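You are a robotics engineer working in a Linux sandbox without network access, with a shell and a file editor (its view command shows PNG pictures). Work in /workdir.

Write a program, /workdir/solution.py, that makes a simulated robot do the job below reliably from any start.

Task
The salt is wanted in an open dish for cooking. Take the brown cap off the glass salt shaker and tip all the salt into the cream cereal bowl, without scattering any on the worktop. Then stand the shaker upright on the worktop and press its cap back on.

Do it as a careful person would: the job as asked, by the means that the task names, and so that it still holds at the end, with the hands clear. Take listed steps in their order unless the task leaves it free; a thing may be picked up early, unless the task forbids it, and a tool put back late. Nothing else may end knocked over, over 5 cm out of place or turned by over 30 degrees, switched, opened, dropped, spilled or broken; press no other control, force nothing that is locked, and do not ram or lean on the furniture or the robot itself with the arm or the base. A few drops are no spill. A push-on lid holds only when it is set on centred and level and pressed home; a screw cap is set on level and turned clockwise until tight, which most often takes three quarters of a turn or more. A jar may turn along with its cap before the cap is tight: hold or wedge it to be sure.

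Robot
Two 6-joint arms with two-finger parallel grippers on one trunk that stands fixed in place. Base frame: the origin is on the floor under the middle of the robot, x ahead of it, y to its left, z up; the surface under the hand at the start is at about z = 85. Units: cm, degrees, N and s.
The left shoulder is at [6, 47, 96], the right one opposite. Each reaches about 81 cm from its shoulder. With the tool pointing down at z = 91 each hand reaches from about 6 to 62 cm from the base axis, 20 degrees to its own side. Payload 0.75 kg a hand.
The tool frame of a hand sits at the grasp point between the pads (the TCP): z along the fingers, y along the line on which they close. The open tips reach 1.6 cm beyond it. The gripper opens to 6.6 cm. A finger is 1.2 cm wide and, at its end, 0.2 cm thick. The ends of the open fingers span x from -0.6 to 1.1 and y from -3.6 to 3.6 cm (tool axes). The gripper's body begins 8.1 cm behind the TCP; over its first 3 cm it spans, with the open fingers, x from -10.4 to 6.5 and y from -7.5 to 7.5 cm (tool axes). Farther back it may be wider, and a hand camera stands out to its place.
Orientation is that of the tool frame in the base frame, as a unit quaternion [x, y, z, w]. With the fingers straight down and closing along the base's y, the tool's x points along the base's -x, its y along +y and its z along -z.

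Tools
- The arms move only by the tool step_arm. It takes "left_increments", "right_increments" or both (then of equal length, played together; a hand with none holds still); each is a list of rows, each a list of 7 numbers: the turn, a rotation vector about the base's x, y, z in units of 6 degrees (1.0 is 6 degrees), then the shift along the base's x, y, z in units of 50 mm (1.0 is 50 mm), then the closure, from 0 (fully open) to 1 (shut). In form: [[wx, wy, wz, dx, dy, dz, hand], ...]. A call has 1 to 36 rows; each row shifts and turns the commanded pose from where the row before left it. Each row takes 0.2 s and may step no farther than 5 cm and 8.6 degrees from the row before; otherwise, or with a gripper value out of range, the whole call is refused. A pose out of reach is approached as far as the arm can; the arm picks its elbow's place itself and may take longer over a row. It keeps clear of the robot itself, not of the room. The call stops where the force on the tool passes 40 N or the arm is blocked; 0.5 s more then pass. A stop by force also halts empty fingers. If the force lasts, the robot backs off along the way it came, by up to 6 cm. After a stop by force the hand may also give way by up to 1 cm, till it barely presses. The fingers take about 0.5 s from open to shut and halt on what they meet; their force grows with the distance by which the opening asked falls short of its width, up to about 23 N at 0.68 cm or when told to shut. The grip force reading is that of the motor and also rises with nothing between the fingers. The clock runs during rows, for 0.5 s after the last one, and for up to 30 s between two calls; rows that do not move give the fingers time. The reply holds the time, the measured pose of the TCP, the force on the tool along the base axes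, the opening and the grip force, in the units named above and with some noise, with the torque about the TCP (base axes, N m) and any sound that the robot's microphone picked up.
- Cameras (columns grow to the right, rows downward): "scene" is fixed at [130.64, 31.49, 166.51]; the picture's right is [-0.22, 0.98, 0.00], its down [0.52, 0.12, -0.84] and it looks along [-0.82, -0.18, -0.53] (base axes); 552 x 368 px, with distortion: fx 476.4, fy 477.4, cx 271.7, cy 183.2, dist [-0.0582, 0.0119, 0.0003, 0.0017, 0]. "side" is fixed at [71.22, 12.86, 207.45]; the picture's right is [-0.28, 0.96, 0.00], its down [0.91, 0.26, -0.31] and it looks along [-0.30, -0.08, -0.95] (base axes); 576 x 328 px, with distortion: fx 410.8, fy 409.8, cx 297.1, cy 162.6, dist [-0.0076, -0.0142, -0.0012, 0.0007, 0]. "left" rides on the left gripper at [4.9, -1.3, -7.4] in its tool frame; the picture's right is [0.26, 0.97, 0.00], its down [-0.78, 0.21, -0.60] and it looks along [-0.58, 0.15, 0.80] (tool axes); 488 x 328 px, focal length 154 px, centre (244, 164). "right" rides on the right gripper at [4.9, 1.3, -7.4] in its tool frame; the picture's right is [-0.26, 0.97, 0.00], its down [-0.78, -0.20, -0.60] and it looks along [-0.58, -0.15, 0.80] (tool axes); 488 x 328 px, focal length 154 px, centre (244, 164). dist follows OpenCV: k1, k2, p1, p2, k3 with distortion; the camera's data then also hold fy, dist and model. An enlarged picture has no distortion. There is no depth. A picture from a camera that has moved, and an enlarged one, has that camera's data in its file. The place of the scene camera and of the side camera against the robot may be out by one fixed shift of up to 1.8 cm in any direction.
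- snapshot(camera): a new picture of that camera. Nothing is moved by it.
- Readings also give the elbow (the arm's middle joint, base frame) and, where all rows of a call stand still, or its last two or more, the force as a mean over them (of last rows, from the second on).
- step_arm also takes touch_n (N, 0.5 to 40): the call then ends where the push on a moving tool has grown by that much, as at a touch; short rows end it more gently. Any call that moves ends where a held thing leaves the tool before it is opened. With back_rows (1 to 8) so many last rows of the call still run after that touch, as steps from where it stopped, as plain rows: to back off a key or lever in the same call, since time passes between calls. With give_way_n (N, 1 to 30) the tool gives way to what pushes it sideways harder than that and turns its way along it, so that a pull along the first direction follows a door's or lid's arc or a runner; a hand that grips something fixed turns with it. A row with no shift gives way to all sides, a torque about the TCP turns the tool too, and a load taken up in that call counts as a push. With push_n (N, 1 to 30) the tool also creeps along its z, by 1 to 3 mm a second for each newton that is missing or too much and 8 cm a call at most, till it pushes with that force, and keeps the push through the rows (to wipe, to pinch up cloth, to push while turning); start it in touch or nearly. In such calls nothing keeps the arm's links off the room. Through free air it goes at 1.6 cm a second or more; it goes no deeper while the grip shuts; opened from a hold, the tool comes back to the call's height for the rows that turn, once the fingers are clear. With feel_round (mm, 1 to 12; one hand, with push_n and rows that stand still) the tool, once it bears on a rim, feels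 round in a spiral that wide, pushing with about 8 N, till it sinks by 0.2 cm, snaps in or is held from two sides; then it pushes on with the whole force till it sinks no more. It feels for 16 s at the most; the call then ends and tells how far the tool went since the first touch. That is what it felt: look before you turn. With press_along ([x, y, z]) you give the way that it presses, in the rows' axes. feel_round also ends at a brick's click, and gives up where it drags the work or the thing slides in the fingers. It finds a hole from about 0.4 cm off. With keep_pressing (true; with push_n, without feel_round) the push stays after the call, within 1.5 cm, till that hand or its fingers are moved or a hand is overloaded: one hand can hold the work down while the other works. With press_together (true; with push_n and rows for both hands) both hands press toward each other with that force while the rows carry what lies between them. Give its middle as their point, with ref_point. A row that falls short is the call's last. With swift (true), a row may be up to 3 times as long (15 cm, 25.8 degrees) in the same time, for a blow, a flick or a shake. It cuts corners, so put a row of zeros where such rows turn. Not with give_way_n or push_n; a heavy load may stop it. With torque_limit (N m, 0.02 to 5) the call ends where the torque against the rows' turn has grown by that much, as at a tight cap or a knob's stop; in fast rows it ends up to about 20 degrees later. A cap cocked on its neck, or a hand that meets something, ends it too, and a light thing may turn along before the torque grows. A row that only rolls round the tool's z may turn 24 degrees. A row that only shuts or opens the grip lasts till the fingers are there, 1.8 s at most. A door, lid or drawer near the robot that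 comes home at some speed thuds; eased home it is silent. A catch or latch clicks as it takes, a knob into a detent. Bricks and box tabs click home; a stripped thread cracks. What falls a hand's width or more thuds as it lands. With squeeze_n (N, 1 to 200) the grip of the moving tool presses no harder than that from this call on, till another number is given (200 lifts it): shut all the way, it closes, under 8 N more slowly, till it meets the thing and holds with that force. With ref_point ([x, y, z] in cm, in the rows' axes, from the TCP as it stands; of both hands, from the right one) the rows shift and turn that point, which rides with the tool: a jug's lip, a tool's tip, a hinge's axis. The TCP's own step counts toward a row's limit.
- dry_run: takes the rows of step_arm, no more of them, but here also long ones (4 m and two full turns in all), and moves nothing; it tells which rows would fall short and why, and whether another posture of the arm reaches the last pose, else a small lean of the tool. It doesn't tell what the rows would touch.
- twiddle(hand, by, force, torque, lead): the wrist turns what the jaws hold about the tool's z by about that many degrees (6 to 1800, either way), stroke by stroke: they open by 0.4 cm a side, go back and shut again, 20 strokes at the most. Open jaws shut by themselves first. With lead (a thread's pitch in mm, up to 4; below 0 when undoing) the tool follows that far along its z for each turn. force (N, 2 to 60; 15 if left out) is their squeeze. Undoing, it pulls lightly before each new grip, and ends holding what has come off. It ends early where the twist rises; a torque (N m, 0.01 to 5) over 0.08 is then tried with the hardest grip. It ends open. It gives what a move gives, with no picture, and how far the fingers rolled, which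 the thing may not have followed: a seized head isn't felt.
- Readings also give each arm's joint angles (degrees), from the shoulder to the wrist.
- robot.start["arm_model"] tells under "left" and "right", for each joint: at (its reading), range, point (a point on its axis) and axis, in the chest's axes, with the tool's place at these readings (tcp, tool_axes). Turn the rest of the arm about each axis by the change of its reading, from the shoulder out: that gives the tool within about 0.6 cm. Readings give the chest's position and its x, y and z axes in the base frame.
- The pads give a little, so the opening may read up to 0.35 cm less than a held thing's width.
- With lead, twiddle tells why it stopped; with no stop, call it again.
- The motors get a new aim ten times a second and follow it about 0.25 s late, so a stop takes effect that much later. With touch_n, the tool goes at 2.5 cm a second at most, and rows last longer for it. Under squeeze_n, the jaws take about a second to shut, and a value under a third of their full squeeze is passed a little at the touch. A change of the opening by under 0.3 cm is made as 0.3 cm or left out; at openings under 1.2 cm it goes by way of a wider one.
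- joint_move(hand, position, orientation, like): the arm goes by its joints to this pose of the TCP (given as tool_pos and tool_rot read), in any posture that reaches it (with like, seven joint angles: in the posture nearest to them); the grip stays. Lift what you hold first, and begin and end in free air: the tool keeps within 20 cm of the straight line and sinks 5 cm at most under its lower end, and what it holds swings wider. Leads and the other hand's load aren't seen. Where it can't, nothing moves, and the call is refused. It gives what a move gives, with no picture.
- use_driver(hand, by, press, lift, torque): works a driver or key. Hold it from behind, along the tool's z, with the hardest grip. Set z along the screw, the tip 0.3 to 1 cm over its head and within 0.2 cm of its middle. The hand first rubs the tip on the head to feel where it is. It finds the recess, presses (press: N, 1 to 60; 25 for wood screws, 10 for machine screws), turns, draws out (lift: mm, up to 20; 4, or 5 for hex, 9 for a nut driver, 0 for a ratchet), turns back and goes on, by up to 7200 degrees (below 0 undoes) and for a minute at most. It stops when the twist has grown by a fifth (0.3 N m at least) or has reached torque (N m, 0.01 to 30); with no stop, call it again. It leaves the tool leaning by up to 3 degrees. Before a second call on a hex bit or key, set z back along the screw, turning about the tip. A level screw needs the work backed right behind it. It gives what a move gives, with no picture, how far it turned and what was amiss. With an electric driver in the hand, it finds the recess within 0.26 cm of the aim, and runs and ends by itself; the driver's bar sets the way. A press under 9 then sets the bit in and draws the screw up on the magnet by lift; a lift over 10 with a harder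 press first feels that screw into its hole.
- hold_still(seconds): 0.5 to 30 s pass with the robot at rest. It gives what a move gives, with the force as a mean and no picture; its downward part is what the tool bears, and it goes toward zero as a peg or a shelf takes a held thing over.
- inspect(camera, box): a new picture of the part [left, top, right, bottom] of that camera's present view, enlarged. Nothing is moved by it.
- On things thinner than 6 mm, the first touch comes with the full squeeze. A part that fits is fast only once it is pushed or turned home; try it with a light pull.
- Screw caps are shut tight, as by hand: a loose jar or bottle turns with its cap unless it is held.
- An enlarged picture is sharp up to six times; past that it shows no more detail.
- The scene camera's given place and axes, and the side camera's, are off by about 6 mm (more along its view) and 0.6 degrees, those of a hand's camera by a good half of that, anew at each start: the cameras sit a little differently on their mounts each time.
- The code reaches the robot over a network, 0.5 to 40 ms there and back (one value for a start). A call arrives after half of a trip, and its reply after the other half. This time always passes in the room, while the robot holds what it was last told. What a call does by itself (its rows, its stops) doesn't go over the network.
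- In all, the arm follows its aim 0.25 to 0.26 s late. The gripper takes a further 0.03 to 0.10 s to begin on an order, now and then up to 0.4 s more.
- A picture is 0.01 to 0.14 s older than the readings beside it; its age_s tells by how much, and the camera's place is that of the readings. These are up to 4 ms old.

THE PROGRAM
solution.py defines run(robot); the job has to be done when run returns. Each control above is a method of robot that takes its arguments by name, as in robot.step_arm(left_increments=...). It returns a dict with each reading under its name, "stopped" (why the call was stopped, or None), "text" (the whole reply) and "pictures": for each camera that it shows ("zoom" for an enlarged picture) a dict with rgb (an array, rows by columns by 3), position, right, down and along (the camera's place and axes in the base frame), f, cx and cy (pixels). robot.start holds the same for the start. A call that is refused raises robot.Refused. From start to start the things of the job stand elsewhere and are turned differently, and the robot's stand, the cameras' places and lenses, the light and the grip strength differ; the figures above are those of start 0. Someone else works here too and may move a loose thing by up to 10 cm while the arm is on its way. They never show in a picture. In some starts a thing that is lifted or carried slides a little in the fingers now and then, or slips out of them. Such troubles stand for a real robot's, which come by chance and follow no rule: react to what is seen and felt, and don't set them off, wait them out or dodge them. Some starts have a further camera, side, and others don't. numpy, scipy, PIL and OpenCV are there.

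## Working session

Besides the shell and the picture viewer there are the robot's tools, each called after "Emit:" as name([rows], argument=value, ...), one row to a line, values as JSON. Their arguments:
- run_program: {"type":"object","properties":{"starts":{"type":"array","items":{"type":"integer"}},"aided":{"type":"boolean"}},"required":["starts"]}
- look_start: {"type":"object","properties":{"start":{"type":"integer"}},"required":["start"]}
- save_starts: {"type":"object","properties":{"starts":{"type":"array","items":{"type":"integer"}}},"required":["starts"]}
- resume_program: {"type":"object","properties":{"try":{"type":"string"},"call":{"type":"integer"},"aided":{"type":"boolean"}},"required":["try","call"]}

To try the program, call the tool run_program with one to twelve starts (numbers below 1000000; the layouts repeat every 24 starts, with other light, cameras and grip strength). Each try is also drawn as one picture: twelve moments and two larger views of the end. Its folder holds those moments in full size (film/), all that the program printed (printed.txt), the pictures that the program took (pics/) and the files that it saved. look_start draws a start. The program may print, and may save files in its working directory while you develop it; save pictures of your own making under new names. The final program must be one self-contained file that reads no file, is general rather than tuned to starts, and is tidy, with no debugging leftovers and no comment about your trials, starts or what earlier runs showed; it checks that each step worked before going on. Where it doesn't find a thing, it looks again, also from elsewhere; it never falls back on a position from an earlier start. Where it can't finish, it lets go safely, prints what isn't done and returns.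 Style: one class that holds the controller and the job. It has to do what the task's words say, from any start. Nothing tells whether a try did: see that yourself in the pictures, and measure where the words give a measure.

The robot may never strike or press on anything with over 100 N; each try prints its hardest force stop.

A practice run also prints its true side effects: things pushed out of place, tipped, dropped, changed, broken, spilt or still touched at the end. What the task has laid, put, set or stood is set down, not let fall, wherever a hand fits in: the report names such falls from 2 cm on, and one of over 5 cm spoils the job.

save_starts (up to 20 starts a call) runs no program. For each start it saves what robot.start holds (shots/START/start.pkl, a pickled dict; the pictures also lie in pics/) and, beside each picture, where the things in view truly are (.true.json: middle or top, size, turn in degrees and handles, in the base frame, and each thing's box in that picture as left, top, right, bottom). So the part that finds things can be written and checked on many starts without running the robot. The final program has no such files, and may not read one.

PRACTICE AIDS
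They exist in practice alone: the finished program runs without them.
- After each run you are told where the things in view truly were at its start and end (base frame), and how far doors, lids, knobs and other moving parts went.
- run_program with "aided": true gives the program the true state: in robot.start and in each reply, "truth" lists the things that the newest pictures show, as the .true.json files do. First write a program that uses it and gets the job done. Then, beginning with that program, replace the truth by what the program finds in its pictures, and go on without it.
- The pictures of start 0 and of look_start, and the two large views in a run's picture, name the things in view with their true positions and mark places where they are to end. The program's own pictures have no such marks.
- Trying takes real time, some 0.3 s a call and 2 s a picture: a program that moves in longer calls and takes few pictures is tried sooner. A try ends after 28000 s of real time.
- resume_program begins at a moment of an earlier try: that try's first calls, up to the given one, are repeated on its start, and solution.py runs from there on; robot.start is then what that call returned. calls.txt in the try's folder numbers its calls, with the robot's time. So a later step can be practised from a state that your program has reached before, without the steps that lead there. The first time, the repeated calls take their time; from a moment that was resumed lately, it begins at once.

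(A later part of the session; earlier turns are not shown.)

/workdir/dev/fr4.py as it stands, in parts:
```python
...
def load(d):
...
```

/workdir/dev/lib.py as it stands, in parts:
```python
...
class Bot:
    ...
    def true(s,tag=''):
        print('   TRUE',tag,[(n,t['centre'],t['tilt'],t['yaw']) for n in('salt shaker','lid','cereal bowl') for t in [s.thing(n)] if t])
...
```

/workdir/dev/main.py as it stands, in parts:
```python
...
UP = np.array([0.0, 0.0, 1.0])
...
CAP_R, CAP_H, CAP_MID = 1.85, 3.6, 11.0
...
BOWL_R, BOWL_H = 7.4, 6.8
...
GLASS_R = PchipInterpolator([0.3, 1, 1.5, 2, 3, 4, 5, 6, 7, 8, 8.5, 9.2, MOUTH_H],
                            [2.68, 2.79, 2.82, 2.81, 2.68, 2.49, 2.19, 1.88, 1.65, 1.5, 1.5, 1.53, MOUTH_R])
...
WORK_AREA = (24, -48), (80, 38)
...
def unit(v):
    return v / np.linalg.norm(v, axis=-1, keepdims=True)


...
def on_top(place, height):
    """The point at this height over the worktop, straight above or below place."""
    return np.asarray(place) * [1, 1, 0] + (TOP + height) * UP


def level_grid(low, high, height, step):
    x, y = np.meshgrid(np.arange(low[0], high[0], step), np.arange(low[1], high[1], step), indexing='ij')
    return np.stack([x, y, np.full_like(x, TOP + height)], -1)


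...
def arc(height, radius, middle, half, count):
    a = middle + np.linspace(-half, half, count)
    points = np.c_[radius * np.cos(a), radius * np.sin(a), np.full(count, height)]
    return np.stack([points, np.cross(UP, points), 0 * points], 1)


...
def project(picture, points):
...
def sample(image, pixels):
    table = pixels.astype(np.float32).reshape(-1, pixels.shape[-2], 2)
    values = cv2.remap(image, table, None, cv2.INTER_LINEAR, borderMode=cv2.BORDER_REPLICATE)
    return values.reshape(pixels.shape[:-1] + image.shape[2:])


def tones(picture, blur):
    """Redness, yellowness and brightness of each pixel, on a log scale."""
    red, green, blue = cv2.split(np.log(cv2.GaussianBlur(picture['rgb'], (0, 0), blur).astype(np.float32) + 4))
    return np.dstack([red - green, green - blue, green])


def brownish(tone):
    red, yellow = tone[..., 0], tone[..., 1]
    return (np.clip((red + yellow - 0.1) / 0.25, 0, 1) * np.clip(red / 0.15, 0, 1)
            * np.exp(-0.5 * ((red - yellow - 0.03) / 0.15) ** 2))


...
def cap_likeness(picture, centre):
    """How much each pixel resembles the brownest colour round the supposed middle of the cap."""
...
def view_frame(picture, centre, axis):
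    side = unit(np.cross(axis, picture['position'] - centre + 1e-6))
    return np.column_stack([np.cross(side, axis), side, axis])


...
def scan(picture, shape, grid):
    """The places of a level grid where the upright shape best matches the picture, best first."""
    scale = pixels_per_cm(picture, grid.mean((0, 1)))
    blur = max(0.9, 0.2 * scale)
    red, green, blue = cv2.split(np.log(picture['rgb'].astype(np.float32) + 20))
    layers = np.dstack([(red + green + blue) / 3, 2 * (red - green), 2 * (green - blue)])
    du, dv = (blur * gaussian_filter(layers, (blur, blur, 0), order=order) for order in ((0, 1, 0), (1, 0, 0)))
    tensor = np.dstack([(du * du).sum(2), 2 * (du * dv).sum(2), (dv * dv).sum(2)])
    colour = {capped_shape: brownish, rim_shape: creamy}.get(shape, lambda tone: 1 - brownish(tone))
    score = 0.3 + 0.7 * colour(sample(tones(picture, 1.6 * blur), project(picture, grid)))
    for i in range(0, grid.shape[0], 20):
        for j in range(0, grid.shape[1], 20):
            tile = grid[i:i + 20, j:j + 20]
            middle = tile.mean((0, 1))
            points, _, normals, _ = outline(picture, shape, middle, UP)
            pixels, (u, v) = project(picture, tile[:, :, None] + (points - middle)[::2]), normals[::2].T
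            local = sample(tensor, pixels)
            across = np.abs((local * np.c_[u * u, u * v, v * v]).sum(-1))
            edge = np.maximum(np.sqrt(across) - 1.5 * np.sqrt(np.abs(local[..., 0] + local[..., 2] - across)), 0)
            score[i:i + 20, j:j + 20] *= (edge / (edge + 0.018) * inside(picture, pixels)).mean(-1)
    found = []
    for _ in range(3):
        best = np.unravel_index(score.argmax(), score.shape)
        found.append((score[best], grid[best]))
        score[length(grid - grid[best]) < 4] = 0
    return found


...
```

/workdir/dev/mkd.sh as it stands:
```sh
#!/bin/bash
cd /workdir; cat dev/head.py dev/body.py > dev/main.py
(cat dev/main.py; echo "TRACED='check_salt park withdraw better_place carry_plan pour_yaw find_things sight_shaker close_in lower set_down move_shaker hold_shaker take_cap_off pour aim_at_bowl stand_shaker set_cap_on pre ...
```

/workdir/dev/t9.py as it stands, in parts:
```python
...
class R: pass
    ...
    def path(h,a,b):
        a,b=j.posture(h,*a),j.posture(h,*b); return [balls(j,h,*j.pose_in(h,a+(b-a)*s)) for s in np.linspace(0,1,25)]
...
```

View /workdir/dev/t.png

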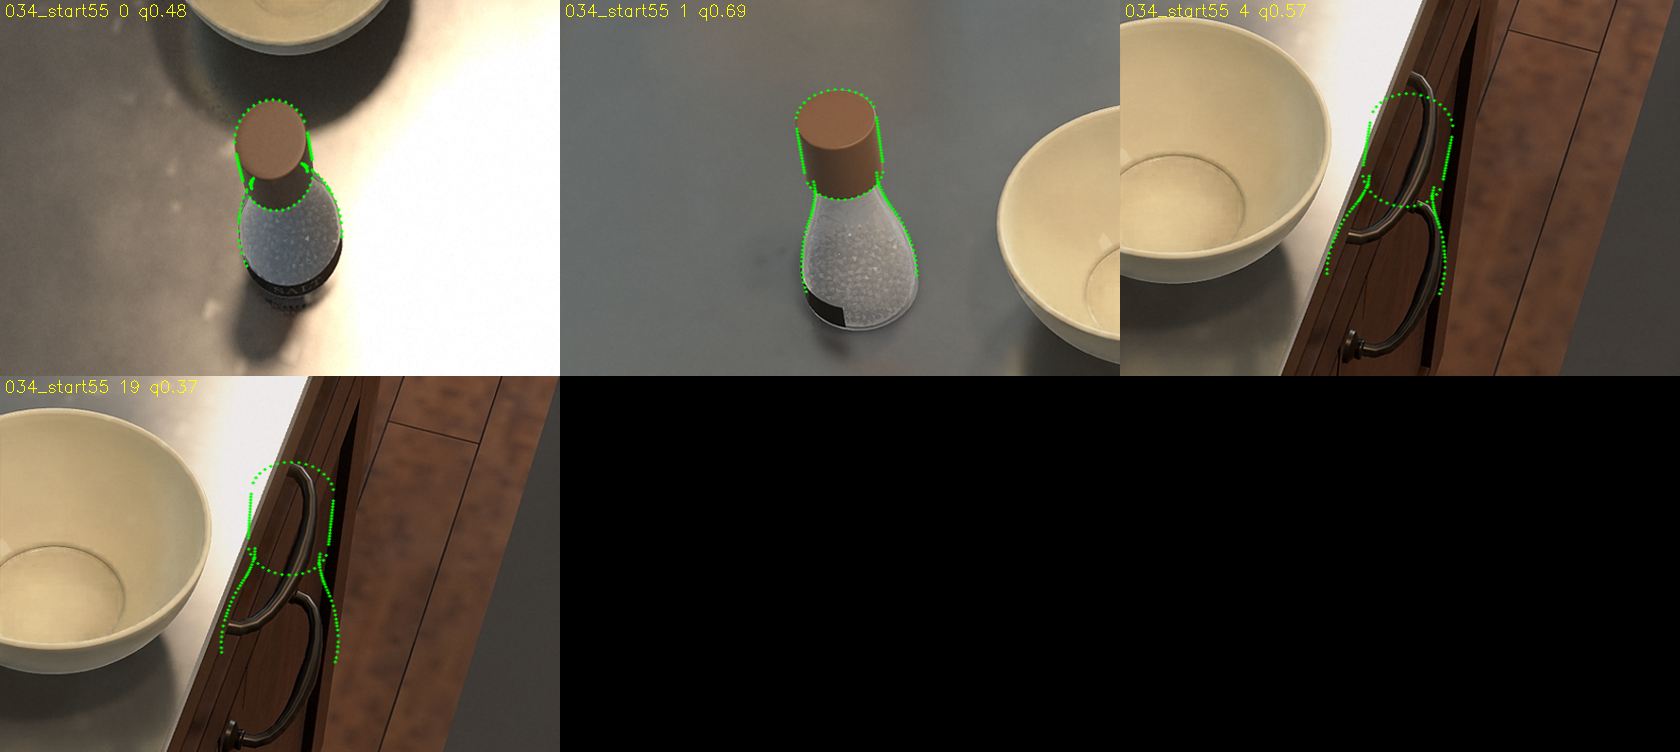

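```bash
cd /workdir; cat > dev/belly.py <<'E'
import sys,pickle,glob,os; sys.path.insert(0,'dev')
from main import *
def belly(picture, centre, axis):
    frame = view_frame(picture, centre, axis)
    points = np.vstack([arc(h - CAP_MID, GLASS_R(h), 0, 0.9, 7)[:, 0] for h in (2, 3, 4)]) @ frame.T
    px = project(picture, centre + points)
    return sample(brownish(tones(picture, 1.0)).astype(np.float32), px).mean(), sample(cap_likeness(picture, centre), px).mean()
rows=[]
for r in sorted(glob.glob('runs/0[23]*_start*')):
    if not os.path.exists(r+'/fits.pkl'): continue
    try: F=pickle.load(open(r+'/fits.pkl','rb'))
    except Exception as e: continue
    for i,f in enumerate(F):
        if f['shape']=='capped_shape' and tuple(f['doubt'])==(0.3,0.3,1.5):
            c,a,q=f['out']; rows.append((r[5:],i,c.round(1),q,*belly(f['pic'],c,a),f['pic']['position'][2]))
pickle.dump(rows,open('dev/belly.pkl','wb'))
print(len(rows))
b=np.array([[r[2][0],r[3],r[4],r[5]] for r in rows])
for name,m in (('x<29',b[:,0]<29),('x>=29',b[:,0]>=29)):
    print(name,m.sum(),'q',np.percentile(b[m,1],[0,5,50,95,100]).round(2),'brown',np.percentile(b[m,2],[0,5,50,95,99,100]).round(2),'like',np.percentile(b[m,3],[0,5,50,95,99,100]).round(2))
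for r in sorted([r for r in rows if r[2][0]>=29],key=lambda r:-r[4])[:25]: print(r[0],r[1],r[2],'q%.2f b%.2f l%.2f'%r[3:6],round(r[6]))
print()
for r in sorted([r for r in rows if r[2][0]<29],key=lambda r:-r[3])[:25]: print(r[0],r[1],r[2],'q%.2f b%.2f l%.2f'%r[3:6],round(r[6]))
E
time python3 dev/belly.py
```

```text
935
x<29 105 q [0.11 0.15 0.32 0.45 0.58] brown [0.   0.   0.75 0.97 0.99 0.99] like [0.   0.04 0.53 0.94 0.97 0.98]
x>=29 830 q [0.15 0.26 0.61 0.78 0.86] brown [0.   0.   0.   0.23 0.65 0.92] like [0.   0.01 0.05 0.32 0.8  0.98]
027_start20 4 [ 32.1 -26.2  96.1] q0.33 b0.92 l0.79 210
033_start20 16 [ 32.3 -25.8  95.8] q0.28 b0.89 l0.76 210
028_start20 14 [ 32.1 -26.2  95.9] q0.28 b0.85 l0.78 210
025_start6 23 [67.7 16.8 96.2] q0.25 b0.85 l0.70 166
028_start20 15 [ 32.4 -10.9  96.1] q0.29 b0.81 l0.70 210
034_start60 9 [ 31.  -32.1  96.3] q0.37 b0.75 l0.67 154
034_start61 5 [29.3 31.4 96.2] q0.23 b0.70 l0.60 194
025_start0 17 [40.1 30.5 96. ] q0.35 b0.68 l0.00 207
025_start0 12 [40.  30.5 96. ] q0.36 b0.66 l0.02 207
031_start2 5 [29.  22.5 96. ] q0.29 b0.63 l0.57 228
030_start0 51 [39.8 29.7 96. ] q0.22 b0.61 l0.03 207
027_start20 5 [ 32.4 -10.9  96. ] q0.37 b0.60 l0.57 210
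031_start0 12 [39.8 29.9 96.1] q0.15 b0.58 l0.05 207
025_start17 3 [ 32.8 -46.5  95.6] q0.44 b0.56 l0.41 165
030_start0 48 [32.4 -8.2 96. ] q0.23 b0.55 l0.15 207
027_start13 64 [41.4 17.9 96.1] q0.29 b0.54 l0.68 196
025_start6 19 [46.  24.3 96. ] q0.18 b0.53 l0.90 166
033_start35 2 [45.4 25.2 96.1] q0.28 b0.53 l0.58 208
032_start48 5 [29.8 -4.8 96.1] q0.24 b0.53 l0.53 201
030_start0 47 [39.4 29.8 96.1] q0.21 b0.52 l0.80 207
030_start0 27 [39.5 29.8 96.1] q0.22 b0.52 l0.86 207
031_start0 18 [39.5 29.8 96.1] q0.21 b0.51 l0.62 207
030_start0 56 [39.4 29.8 96.1] q0.22 b0.51 l0.34 207
026_start6 14 [42.5 27.3 96.2] q0.23 b0.50 l0.88 166
026_start6 19 [43.7 25.2 96. ] q0.20 b0.50 l0.91 166

034_start55 14 [26.3 -8.4 95.6] q0.58 b0.82 l0.67 185
034_start55 9 [26.3 -8.4 95.4] q0.57 b0.83 l0.69 185
034_start55 4 [26.3 -8.4 95.6] q0.57 b0.84 l0.65 185
025_start1 23 [27.3 -0.4 96. ] q0.47 b0.13 l0.09 194
030_start21 41 [ 28.3 -47.9  95.8] q0.46 b0.37 l0.32 164
027_start21 8 [ 28.3 -40.7  95.2] q0.45 b0.00 l0.03 164
030_start21 3 [ 28.2 -45.6  96. ] q0.45 b0.46 l0.47 164
027_start21 3 [ 28.3 -45.1  95.6] q0.44 b0.48 l0.31 164
025_start1 18 [25.8 -5.6 96.1] q0.43 b0.87 l0.50 194
025_start1 1 [25.8 -5.6 96.1] q0.43 b0.88 l0.47 194
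027_start21 7 [ 28.3 -45.4  96. ] q0.43 b0.34 l0.31 164
030_start21 21 [27.8 25.4 95.9] q0.42 b0.72 l0.81 164
027_start21 2 [27.7 25.6 96.1] q0.42 b0.73 l0.80 164
025_start1 6 [25.8 -5.6 96. ] q0.42 b0.88 l0.50 194
030_start1 22 [25.8 -5.6 96. ] q0.41 b0.87 l0.43 194
030_start21 23 [ 28.3 -42.3  95.3] q0.40 b0.49 l0.24 164
030_start21 22 [ 28.4 -33.   95. ] q0.40 b0.85 l0.18 164
034_start55 20 [ 25.9 -14.2  95.7] q0.40 b0.78 l0.57 185
030_start5 3 [ 27.1 -14.5  96. ] q0.40 b0.95 l0.94 173
030_start21 25 [ 28.4 -33.   95. ] q0.40 b0.85 l0.19 164
030_start21 2 [27.8 25.6 96. ] q0.40 b0.72 l0.81 164
026_start5 1 [28.   3.5 96. ] q0.40 b0.76 l0.54 173
027_start21 6 [27.8 25.6 95.9] q0.39 b0.73 l0.82 164
025_start5 1 [27.9  3.3 95.9] q0.39 b0.77 l0.53 173
030_start21 26 [27.8 25.5 95.9] q0.39 b0.71 l0.81 164
real	0m11.682s
user	0m9.273s
sys	0m2.737s
```

Emit:
save_starts(starts=[1000,1001,1002,1003,1004,1005,1006,1007,1008,1009,1010,1011,1012,1013,1014,1015,1016,1017,1018,1019])

```text
shots/1000: start.pkl, pics/000_scene.true.json, pics/000_right.true.json, pics/000_left.true.json, pics/000_side.true.json
shots/1001: start.pkl, pics/000_scene.true.json, pics/000_right.true.json, pics/000_left.true.json, pics/000_side.true.json
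shots/1002: start.pkl, pics/000_scene.true.json, pics/000_right.true.json, pics/000_left.true.json, pics/000_side.true.json
shots/1003: start.pkl, pics/000_scene.true.json, pics/000_right.true.json, pics/000_left.true.json, pics/000_side.true.json
shots/1004: start.pkl, pics/000_scene.true.json, pics/000_right.true.json, pics/000_left.true.json, pics/000_side.true.json
shots/1005: start.pkl, pics/000_scene.true.json, pics/000_right.true.json, pics/000_left.true.json, pics/000_side.true.json
shots/1006: start.pkl, pics/000_scene.true.json, pics/000_right.true.json, pics/000_left.true.json, pics/000_side.true.json
shots/1007: start.pkl, pics/000_scene.true.json, pics/000_right.true.json, pics/000_left.true.json, pics/000_side.true.json
shots/1008: start.pkl, pics/000_scene.true.json, pics/000_right.true.json, pics/000_left.true.json, pics/000_side.true.json
shots/1009: start.pkl, pics/000_scene.true.json, pics/000_right.true.json, pics/000_left.true.json, pics/000_side.true.json
shots/1010: start.pkl, pics/000_scene.true.json, pics/000_right.true.json, pics/000_left.true.json, pics/000_side.true.json
shots/1011: start.pkl, pics/000_scene.true.json, pics/000_right.true.json, pics/000_left.true.json, pics/000_side.true.json
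shots/1012: start.pkl, pics/000_scene.true.json, pics/000_right.true.json, pics/000_left.true.json, pics/000_side.true.json
shots/1013: start.pkl, pics/000_scene.true.json, pics/000_right.true.json, pics/000_left.true.json, pics/000_side.true.json
shots/1014: start.pkl, pics/000_scene.true.json, pics/000_right.true.json, pics/000_left.true.json, pics/000_side.true.json
shots/1015: start.pkl, pics/000_scene.true.json, pics/000_right.true.json, pics/000_left.true.json, pics/000_side.true.json
shots/1016: start.pkl, pics/000_scene.true.json, pics/000_right.true.json, pics/000_left.true.json, pics/000_side.true.json
shots/1017: start.pkl, pics/000_scene.true.json, pics/000_right.true.json, pics/000_left.true.json, pics/000_side.true.json
shots/1018: start.pkl, pics/000_scene.true.json, pics/000_right.true.json, pics/000_left.true.json, pics/000_side.true.json
shots/1019: start.pkl, pics/000_scene.true.json, pics/000_right.true.json, pics/000_left.true.json, pics/000_side.true.json
```

```bash
cd /workdir; python3 - <<'E'
import pickle,numpy as np
rows=pickle.load(open('dev/belly.pkl','rb'))
t=[r for r in rows if r[2][0]>=29 and r[3]>0.45]
print(len(t),np.percentile([r[4] for r in t],[50,90,95,99,100]).round(2))
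for r in sorted(t,key=lambda r:-r[4])[:8]: print(r[0],r[1],r[2],'q%.2f b%.2f l%.2f'%r[3:6],round(r[6]))
E
ls shots/0 shots/0/pics; cat dev/ds.py | head -40; nproc
```

```text
689 [0.   0.04 0.07 0.1  0.21]
025_start0 18 [41.9  3.2 95.9] q0.63 b0.21 l0.38 207
031_start0 17 [41.7  2.9 96.1] q0.55 b0.20 l0.37 207
030_start0 57 [41.5  2.9 96.1] q0.52 b0.17 l0.35 207
026_start7 17 [38.9 12.2 95.9] q0.54 b0.16 l0.35 207
028_start7 17 [39. 12. 96.] q0.49 b0.13 l0.32 207
034_start63 3 [44.8 -0.6 95.6] q0.68 b0.11 l0.05 208
034_start63 0 [44.8 -0.7 95.7] q0.68 b0.11 l0.06 208
027_start3 0 [47.  13.2 95.9] q0.59 b0.10 l0.22 198
shots/0:
pics
start.pkl

shots/0/pics:
000_left.json
000_left.png
000_left.true.json
000_right.json
000_right.png
000_right.true.json
000_scene.json
000_scene.png
000_scene.true.json
000_side.json
000_side.png
000_side.true.json
import sys,pickle,glob; sys.path.insert(0,'dev')
import numpy as np
out=[]
for d in sorted(glob.glob('runs/02[5-9]_*')+glob.glob('runs/03*')):
    try: F=pickle.load(open(d+'/fits.pkl','rb'))
    except Exception: continue
    for i,f in enumerate(F):
        f['id']=(d[5:],i); f['hand']=f['pic']['position'][2]<135; out.append(f)
print(len(out))
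import collections
print(collections.Counter((f['shape'],bool(f['hand'])) for f in out))
pickle.dump(out,open('/tmp/ds.pkl','wb'))
2
```

Emit:
save_starts(starts=[1020,1021,1022,1023,1024,1025,1026,1027,1028,1029,1030,1031,1032,1033,1034,1035,1036,1037,1038,1039])

```text
shots/1020: start.pkl, pics/000_scene.true.json, pics/000_right.true.json, pics/000_left.true.json, pics/000_side.true.json
shots/1021: start.pkl, pics/000_scene.true.json, pics/000_right.true.json, pics/000_left.true.json, pics/000_side.true.json
shots/1022: start.pkl, pics/000_scene.true.json, pics/000_right.true.json, pics/000_left.true.json, pics/000_side.true.json
shots/1023: start.pkl, pics/000_scene.true.json, pics/000_right.true.json, pics/000_left.true.json, pics/000_side.true.json
shots/1024: start.pkl, pics/000_scene.true.json, pics/000_right.true.json, pics/000_left.true.json, pics/000_side.true.json
shots/1025: start.pkl, pics/000_scene.true.json, pics/000_right.true.json, pics/000_left.true.json, pics/000_side.true.json
shots/1026: start.pkl, pics/000_scene.true.json, pics/000_right.true.json, pics/000_left.true.json, pics/000_side.true.json
shots/1027: start.pkl, pics/000_scene.true.json, pics/000_right.true.json, pics/000_left.true.json, pics/000_side.true.json
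shots/1028: start.pkl, pics/000_scene.true.json, pics/000_right.true.json, pics/000_left.true.json, pics/000_side.true.json
shots/1029: start.pkl, pics/000_scene.true.json, pics/000_right.true.json, pics/000_left.true.json, pics/000_side.true.json
shots/1030: start.pkl, pics/000_scene.true.json, pics/000_right.true.json, pics/000_left.true.json, pics/000_side.true.json
shots/1031: start.pkl, pics/000_scene.true.json, pics/000_right.true.json, pics/000_left.true.json, pics/000_side.true.json
shots/1032: start.pkl, pics/000_scene.true.json, pics/000_right.true.json, pics/000_left.true.json, pics/000_side.true.json
shots/1033: start.pkl, pics/000_scene.true.json, pics/000_right.true.json, pics/000_left.true.json, pics/000_side.true.json
shots/1034: start.pkl, pics/000_scene.true.json, pics/000_right.true.json, pics/000_left.true.json, pics/000_side.true.json
shots/1035: start.pkl, pics/000_scene.true.json, pics/000_right.true.json, pics/000_left.true.json, pics/000_side.true.json
shots/1036: start.pkl, pics/000_scene.true.json, pics/000_right.true.json, pics/000_left.true.json, pics/000_side.true.json
shots/1037: start.pkl, pics/000_scene.true.json, pics/000_right.true.json, pics/000_left.true.json, pics/000_side.true.json
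shots/1038: start.pkl, pics/000_scene.true.json, pics/000_right.true.json, pics/000_left.true.json, pics/000_side.true.json
shots/1039: start.pkl, pics/000_scene.true.json, pics/000_right.true.json, pics/000_left.true.json, pics/000_side.true.json
```

Emit:
save_starts(starts=[1040,1041,1042,1043,1044,1045,1046,1047,1048,1049,1050,1051,1052,1053,1054,1055,1056,1057,1058,1059])

```text
shots/1040: start.pkl, pics/000_scene.true.json, pics/000_right.true.json, pics/000_left.true.json, pics/000_side.true.json
shots/1041: start.pkl, pics/000_scene.true.json, pics/000_right.true.json, pics/000_left.true.json, pics/000_side.true.json
shots/1042: start.pkl, pics/000_scene.true.json, pics/000_right.true.json, pics/000_left.true.json, pics/000_side.true.json
shots/1043: start.pkl, pics/000_scene.true.json, pics/000_right.true.json, pics/000_left.true.json, pics/000_side.true.json
shots/1044: start.pkl, pics/000_scene.true.json, pics/000_right.true.json, pics/000_left.true.json, pics/000_side.true.json
shots/1045: start.pkl, pics/000_scene.true.json, pics/000_right.true.json, pics/000_left.true.json, pics/000_side.true.json
shots/1046: start.pkl, pics/000_scene.true.json, pics/000_right.true.json, pics/000_left.true.json, pics/000_side.true.json
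shots/1047: start.pkl, pics/000_scene.true.json, pics/000_right.true.json, pics/000_left.true.json, pics/000_side.true.json
shots/1048: start.pkl, pics/000_scene.true.json, pics/000_right.true.json, pics/000_left.true.json, pics/000_side.true.json
shots/1049: start.pkl, pics/000_scene.true.json, pics/000_right.true.json, pics/000_left.true.json, pics/000_side.true.json
shots/1050: start.pkl, pics/000_scene.true.json, pics/000_right.true.json, pics/000_left.true.json, pics/000_side.true.json
shots/1051: start.pkl, pics/000_scene.true.json, pics/000_right.true.json, pics/000_left.true.json, pics/000_side.true.json
shots/1052: start.pkl, pics/000_scene.true.json, pics/000_right.true.json, pics/000_left.true.json, pics/000_side.true.json
shots/1053: start.pkl, pics/000_scene.true.json, pics/000_right.true.json, pics/000_left.true.json, pics/000_side.true.json
shots/1054: start.pkl, pics/000_scene.true.json, pics/000_right.true.json, pics/000_left.true.json, pics/000_side.true.json
shots/1055: start.pkl, pics/000_scene.true.json, pics/000_right.true.json, pics/000_left.true.json, pics/000_side.true.json
shots/1056: start.pkl, pics/000_scene.true.json, pics/000_right.true.json, pics/000_left.true.json, pics/000_side.true.json
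shots/1057: start.pkl, pics/000_scene.true.json, pics/000_right.true.json, pics/000_left.true.json, pics/000_side.true.json
shots/1058: start.pkl, pics/000_scene.true.json, pics/000_right.true.json, pics/000_left.true.json, pics/000_side.true.json
shots/1059: start.pkl, pics/000_scene.true.json, pics/000_right.true.json, pics/000_left.true.json, pics/000_side.true.json
```

Emit:
save_starts(starts=[1060,1061,1062,1063,1064,1065,1066,1067,1068,1069,1070,1071,1072,1073,1074,1075,1076,1077,1078,1079])

```text
shots/1060: start.pkl, pics/000_scene.true.json, pics/000_right.true.json, pics/000_left.true.json, pics/000_side.true.json
shots/1061: start.pkl, pics/000_scene.true.json, pics/000_right.true.json, pics/000_left.true.json, pics/000_side.true.json
shots/1062: start.pkl, pics/000_scene.true.json, pics/000_right.true.json, pics/000_left.true.json, pics/000_side.true.json
shots/1063: start.pkl, pics/000_scene.true.json, pics/000_right.true.json, pics/000_left.true.json, pics/000_side.true.json
shots/1064: start.pkl, pics/000_scene.true.json, pics/000_right.true.json, pics/000_left.true.json, pics/000_side.true.json
shots/1065: start.pkl, pics/000_scene.true.json, pics/000_right.true.json, pics/000_left.true.json, pics/000_side.true.json
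shots/1066: start.pkl, pics/000_scene.true.json, pics/000_right.true.json, pics/000_left.true.json, pics/000_side.true.json
shots/1067: start.pkl, pics/000_scene.true.json, pics/000_right.true.json, pics/000_left.true.json, pics/000_side.true.json
shots/1068: start.pkl, pics/000_scene.true.json, pics/000_right.true.json, pics/000_left.true.json, pics/000_side.true.json
shots/1069: start.pkl, pics/000_scene.true.json, pics/000_right.true.json, pics/000_left.true.json, pics/000_side.true.json
shots/1070: start.pkl, pics/000_scene.true.json, pics/000_right.true.json, pics/000_left.true.json, pics/000_side.true.json
shots/1071: start.pkl, pics/000_scene.true.json, pics/000_right.true.json, pics/000_left.true.json, pics/000_side.true.json
shots/1072: start.pkl, pics/000_scene.true.json, pics/000_right.true.json, pics/000_left.true.json, pics/000_side.true.json
shots/1073: start.pkl, pics/000_scene.true.json, pics/000_right.true.json, pics/000_left.true.json, pics/000_side.true.json
shots/1074: start.pkl, pics/000_scene.true.json, pics/000_right.true.json, pics/000_left.true.json, pics/000_side.true.json
shots/1075: start.pkl, pics/000_scene.true.json, pics/000_right.true.json, pics/000_left.true.json, pics/000_side.true.json
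shots/1076: start.pkl, pics/000_scene.true.json, pics/000_right.true.json, pics/000_left.true.json, pics/000_side.true.json
shots/1077: start.pkl, pics/000_scene.true.json, pics/000_right.true.json, pics/000_left.true.json, pics/000_side.true.json
shots/1078: start.pkl, pics/000_scene.true.json, pics/000_right.true.json, pics/000_left.true.json, pics/000_side.true.json
shots/1079: start.pkl, pics/000_scene.true.json, pics/000_right.true.json, pics/000_left.true.json, pics/000_side.true.json
```

```bash
cd /workdir; python3 -c "
import json;d=json.load(open('shots/1000/pics/000_scene.true.json'));print(json.dumps(d)[:900])"
```

```text
{"time_s": 0.0, "things": [{"name": "salt shaker", "centre": [49.3, 10.8, 90.2], "size": [5.6, 5.6, 10.4], "yaw": -102.0, "tilt": 0, "foot_top_z": [85.0, 95.4], "box": [330, 269, 358, 306]}, {"name": "cereal bowl", "centre": [56.2, -13.5, 88.4], "size": [15.0, 14.8, 6.8], "yaw": 28.0, "tilt": 0, "foot_top_z": [85.0, 91.8], "box": [211, 204, 278, 258]}, {"name": "middle worktop", "top": [60.0, -1.0, 85.0], "size": [54.0, 52.0], "yaw": -90.0}, {"name": "lid", "centre": [49.3, 10.8, 96.0], "size": [3.7, 3.7, 3.6], "yaw": -102.0, "tilt": 0, "foot_top_z": [94.2, 97.8], "box": [338, 247, 359, 273]}]}
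```

```bash
cd /workdir; cp dev/main.py dev/main_v5.py
python3 - <<'E'
def sub(path, old, new):
    s=open(path).read()
    assert s.count(old)==1,(path,old,s.count(old))
    open(path,'w').write(s.replace(old,new))
H='dev/head.py'
sub(H,"""    score = 0.3 + 0.7 * colour(sample(tones(picture, 1.6 * blur), project(picture, grid)))
""","""    tone = tones(picture, 1.6 * blur)
    score = 0.3 + 0.7 * colour(sample(tone, project(picture, grid)))
    if shape is capped_shape:
        belly = grid + (3 - CAP_MID) * UP + GLASS_R(3) * unit((picture['position'] - grid) * [1, 1, 0] + 1e-6)
        score *= 1 - 0.6 * brownish(sample(tone, project(picture, belly)))
""")
E
dev/mkd.sh
cat > dev/sc.py <<'E'
import sys,pickle,glob,json,os; sys.path.insert(0,'dev')
import main as new, main_v5 as old, numpy as np
from multiprocessing import Pool
def one(d):
    st=pickle.load(open(d+'/start.pkl','rb')); out=[]
    T={}
    for c in ('scene','side','left','right'):
        p=f'{d}/pics/000_{c}.true.json'
        if os.path.exists(p):
            for t in json.load(open(p))['things']:
                if t['name'] in('salt shaker','cereal bowl'): T[t['name']]=np.array(t['centre']); T[c,t['name']]=1
    for c in ('side','scene'):
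        if c not in st['pictures']: continue
        pic=st['pictures'][c]; row=[d[6:],c,(c,'salt shaker') in T]
        for m in (old,new):
            f=m.scan(pic,m.capped_shape,m.level_grid(*m.WORK_AREA,m.CAP_MID,0.3))
            row+=[max([s for s,p in f if np.linalg.norm((p-T['salt shaker'])[:2])<4],default=0),max([s for s,p in f if np.linalg.norm((p-T['salt shaker'])[:2])>=4],default=0)]
        f=new.scan(pic,new.rim_shape,new.level_grid(*new.WORK_AREA,new.BOWL_H,0.35))
        row+=[max([s for s,p in f if np.linalg.norm((p-T['cereal bowl'])[:2])<4],default=0),max([s for s,p in f if np.linalg.norm((p-T['cereal bowl'])[:2])>=4],default=0)]
        out.append(row)
    return out
if __name__=='__main__':
    R=sum(Pool(2).map(one,sorted(glob.glob('shots/*'))),[]); pickle.dump(R,open('dev/sc.pkl','wb'))
    for c in ('side','scene'):
        A=np.array([r[3:] for r in R if r[1]==c]); print(c,len(A))
        for n,k in (('old',0),('new',2),('bowl',4)):
            print(' ',n,'true',np.percentile(A[:,k],[0,2,5,25,50]).round(2),'false',np.percentile(A[:,k+1],[50,75,95,100]).round(2),'false first',(A[:,k+1]>A[:,k]).sum(),'close',(A[:,k+1]>0.8*A[:,k]).sum())
    for r in R:
        if r[6]>0.8*r[5] or r[7]<0.62 or r[8]>0.55: print(r[:3],np.round(r[3:],2))
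E
time python3 dev/sc.py
```

```text
side 120
  old true [0.   0.   0.31 0.53 0.58] false [0.35 0.39 0.49 0.55] false first 7 close 18
  new true [0.   0.   0.31 0.53 0.58] false [0.32 0.36 0.43 0.49] false first 6 close 9
  bowl true [0.45 0.54 0.66 0.75 0.79] false [0.35 0.37 0.4  0.45] false first 0 close 0
scene 120
  old true [0.   0.   0.5  0.62 0.67] false [0.37 0.43 0.52 0.69] false first 5 close 13
  new true [0.   0.   0.39 0.62 0.67] false [0.35 0.39 0.5  0.69] false first 5 close 11
  bowl true [0.   0.   0.63 0.77 0.81] false [0.4  0.44 0.52 0.84] false first 5 close 5
['1002', 'scene', True] [0.59 0.5  0.59 0.5  0.83 0.42]
['1010', 'side', True] [0.59 0.38 0.56 0.26 0.51 0.31]
['1018', 'side', True] [0.61 0.45 0.61 0.45 0.6  0.31]
['1038', 'side', True] [0.   0.33 0.   0.29 0.74 0.35]
['1039', 'side', True] [0.62 0.36 0.62 0.35 0.55 0.37]
['1039', 'scene', True] [0.   0.69 0.   0.69 0.   0.82]
['1043', 'side', True] [0.35 0.34 0.34 0.33 0.76 0.35]
['1047', 'side', True] [0.   0.43 0.   0.38 0.84 0.38]
['1053', 'scene', True] [0.   0.55 0.   0.55 0.   0.78]
['1066', 'side', True] [0.58 0.36 0.58 0.35 0.53 0.33]
['1066', 'scene', True] [0.59 0.39 0.59 0.39 0.   0.78]
['1071', 'scene', True] [0.   0.63 0.   0.63 0.   0.79]
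['1073', 'scene', True] [0.32 0.38 0.32 0.38 0.84 0.38]
['1075', 'scene', True] [0.   0.38 0.   0.38 0.85 0.36]
['1077', 'side', True] [0.33 0.3  0.33 0.3  0.45 0.3 ]
['1077', 'scene', True] [0.61 0.51 0.61 0.51 0.6  0.32]
['15', 'side', True] [0.   0.35 0.   0.34 0.88 0.36]
['16', 'scene', True] [0.8  0.32 0.8  0.32 0.   0.84]
['18', 'scene', True] [0.57 0.46 0.57 0.46 0.83 0.4 ]
['2', 'scene', True] [0.62 0.51 0.62 0.5  0.82 0.42]
['20', 'scene', True] [0.39 0.32 0.39 0.32 0.84 0.41]
['24', 'side', True] [0.   0.25 0.   0.25 0.81 0.37]
['33', 'side', True] [0.4  0.32 0.37 0.32 0.73 0.34]
['35', 'side', True] [0.27 0.3  0.27 0.27 0.79 0.38]
['39', 'side', True] [0.   0.24 0.   0.24 0.86 0.35]
['4', 'scene', True] [0.63 0.52 0.63 0.52 0.83 0.35]
real	2m39.670s
user	5m2.007s
sys	0m3.116s
```

```bash
cd /workdir; cat > dev/sc2.py <<'E'
import sys,pickle,glob,json,os; sys.path.insert(0,'dev')
from main import *
ims=[]
for d,c in [(1039,'scene'),(1053,'scene'),(1066,'scene'),(1071,'scene'),(1073,'scene'),(1075,'scene'),(1038,'side'),(1047,'side'),(1077,'side')]:
    st=pickle.load(open(f'shots/{d}/start.pkl','rb')); T={t['name']:np.array(t['centre']) for t in json.load(open(f'shots/{d}/pics/000_{c}.true.json'))['things'] if 'centre' in t}
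    pic=st['pictures'][c]; f=scan(pic,capped_shape,level_grid(*WORK_AREA,CAP_MID,0.3)); b=scan(pic,rim_shape,level_grid(*WORK_AREA,BOWL_H,0.35))
    print(d,c,np.round(pic['position']),'shaker',T['salt shaker'],[(round(float(s),2),(p-T['salt shaker'])[:2].round(1).tolist()) for s,p in f],'bowl',(b[0][1]-T['cereal bowl'])[:2].round(1))
    im=pic['rgb'].copy()
    for i,(s,p) in enumerate(f): cv2.circle(im,tuple(int(v) for v in project(pic,p)),12,[(0,255,0),(255,255,0),(255,0,0)][i],1)
    cv2.drawMarker(im,tuple(int(v) for v in project(pic,on_top(T['salt shaker'],0))),(255,0,255),0,8)
    im=cv2.resize(im,(600,400)); cv2.putText(im,f'{d} {c}',(4,16),0,.55,(255,255,0),1); ims.append(im)
cv2.imwrite('dev/t.png',np.vstack([np.hstack(ims[i:i+3]) for i in range(0,len(ims),3)])[...,::-1])
E
python3 dev/sc2.py
```

```text
1039 scene [ 98.  49. 187.] shaker [52.  -6.1 90.2] [(0.69, [-3.7, -2.0]), (0.3, [-21.1, 13.6]), (0.3, [-20.5, -40.1])] bowl [-4.1 -1.6]
1053 scene [104.  54. 160.] shaker [33.6 12.3 90.2] [(0.55, [-4.8, -1.5]), (0.39, [-5.4, -60.3]), (0.31, [-2.7, -56.7])] bowl [-3.8 -2.9]
1066 scene [ 67.  78. 155.] shaker [37.3 18.8 90.2] [(0.59, [-0.4, -3.8]), (0.39, [-3.4, -66.5]), (0.33, [-2.8, -53.9])] bowl [-0.1 -4.7]
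1071 scene [ 94.  78. 164.] shaker [44.  -1.3 90.2] [(0.63, [-3.8, -2.9]), (0.33, [-6.2, -6.2]), (0.24, [-11.3, -7.1])] bowl [-3.  -4.1]
1073 scene [105.  54. 159.] shaker [47.  10.3 90.2] [(0.38, [-16.7, -56.8]), (0.32, [-2.6, -1.3]), (0.3, [-23.0, -57.7])] bowl [-2.2 -1.4]
1075 scene [137.  67. 195.] shaker [48.2 -2.  90.2] [(0.38, [-15.2, -44.5]), (0.34, [-11.9, -40.9]), (0.26, [-11.3, -45.4])] bowl [-0.5  0.1]
1038 side [ 68.  -6. 207.] shaker [43.8 -2.7 90.2] [(0.29, [33.3, 25.5]), (0.25, [-17.1, -44.4]), (0.23, [-19.8, 39.6])] bowl [-1.7 -0.5]
1047 side [ 63. -10. 208.] shaker [44.  -1.3 90.2] [(0.38, [-2.0, 30.1]), (0.25, [-16.4, -20.0]), (0.23, [-12.5, -22.7])] bowl [1.6 1.2]
1077 side [ 78.  -7. 198.] shaker [33.6 12.3 90.2] [(0.33, [-1.2, -0.6]), (0.3, [-4.2, -59.1]), (0.27, [-6.0, -7.8])] bowl [ 0.1 -0.8]
```

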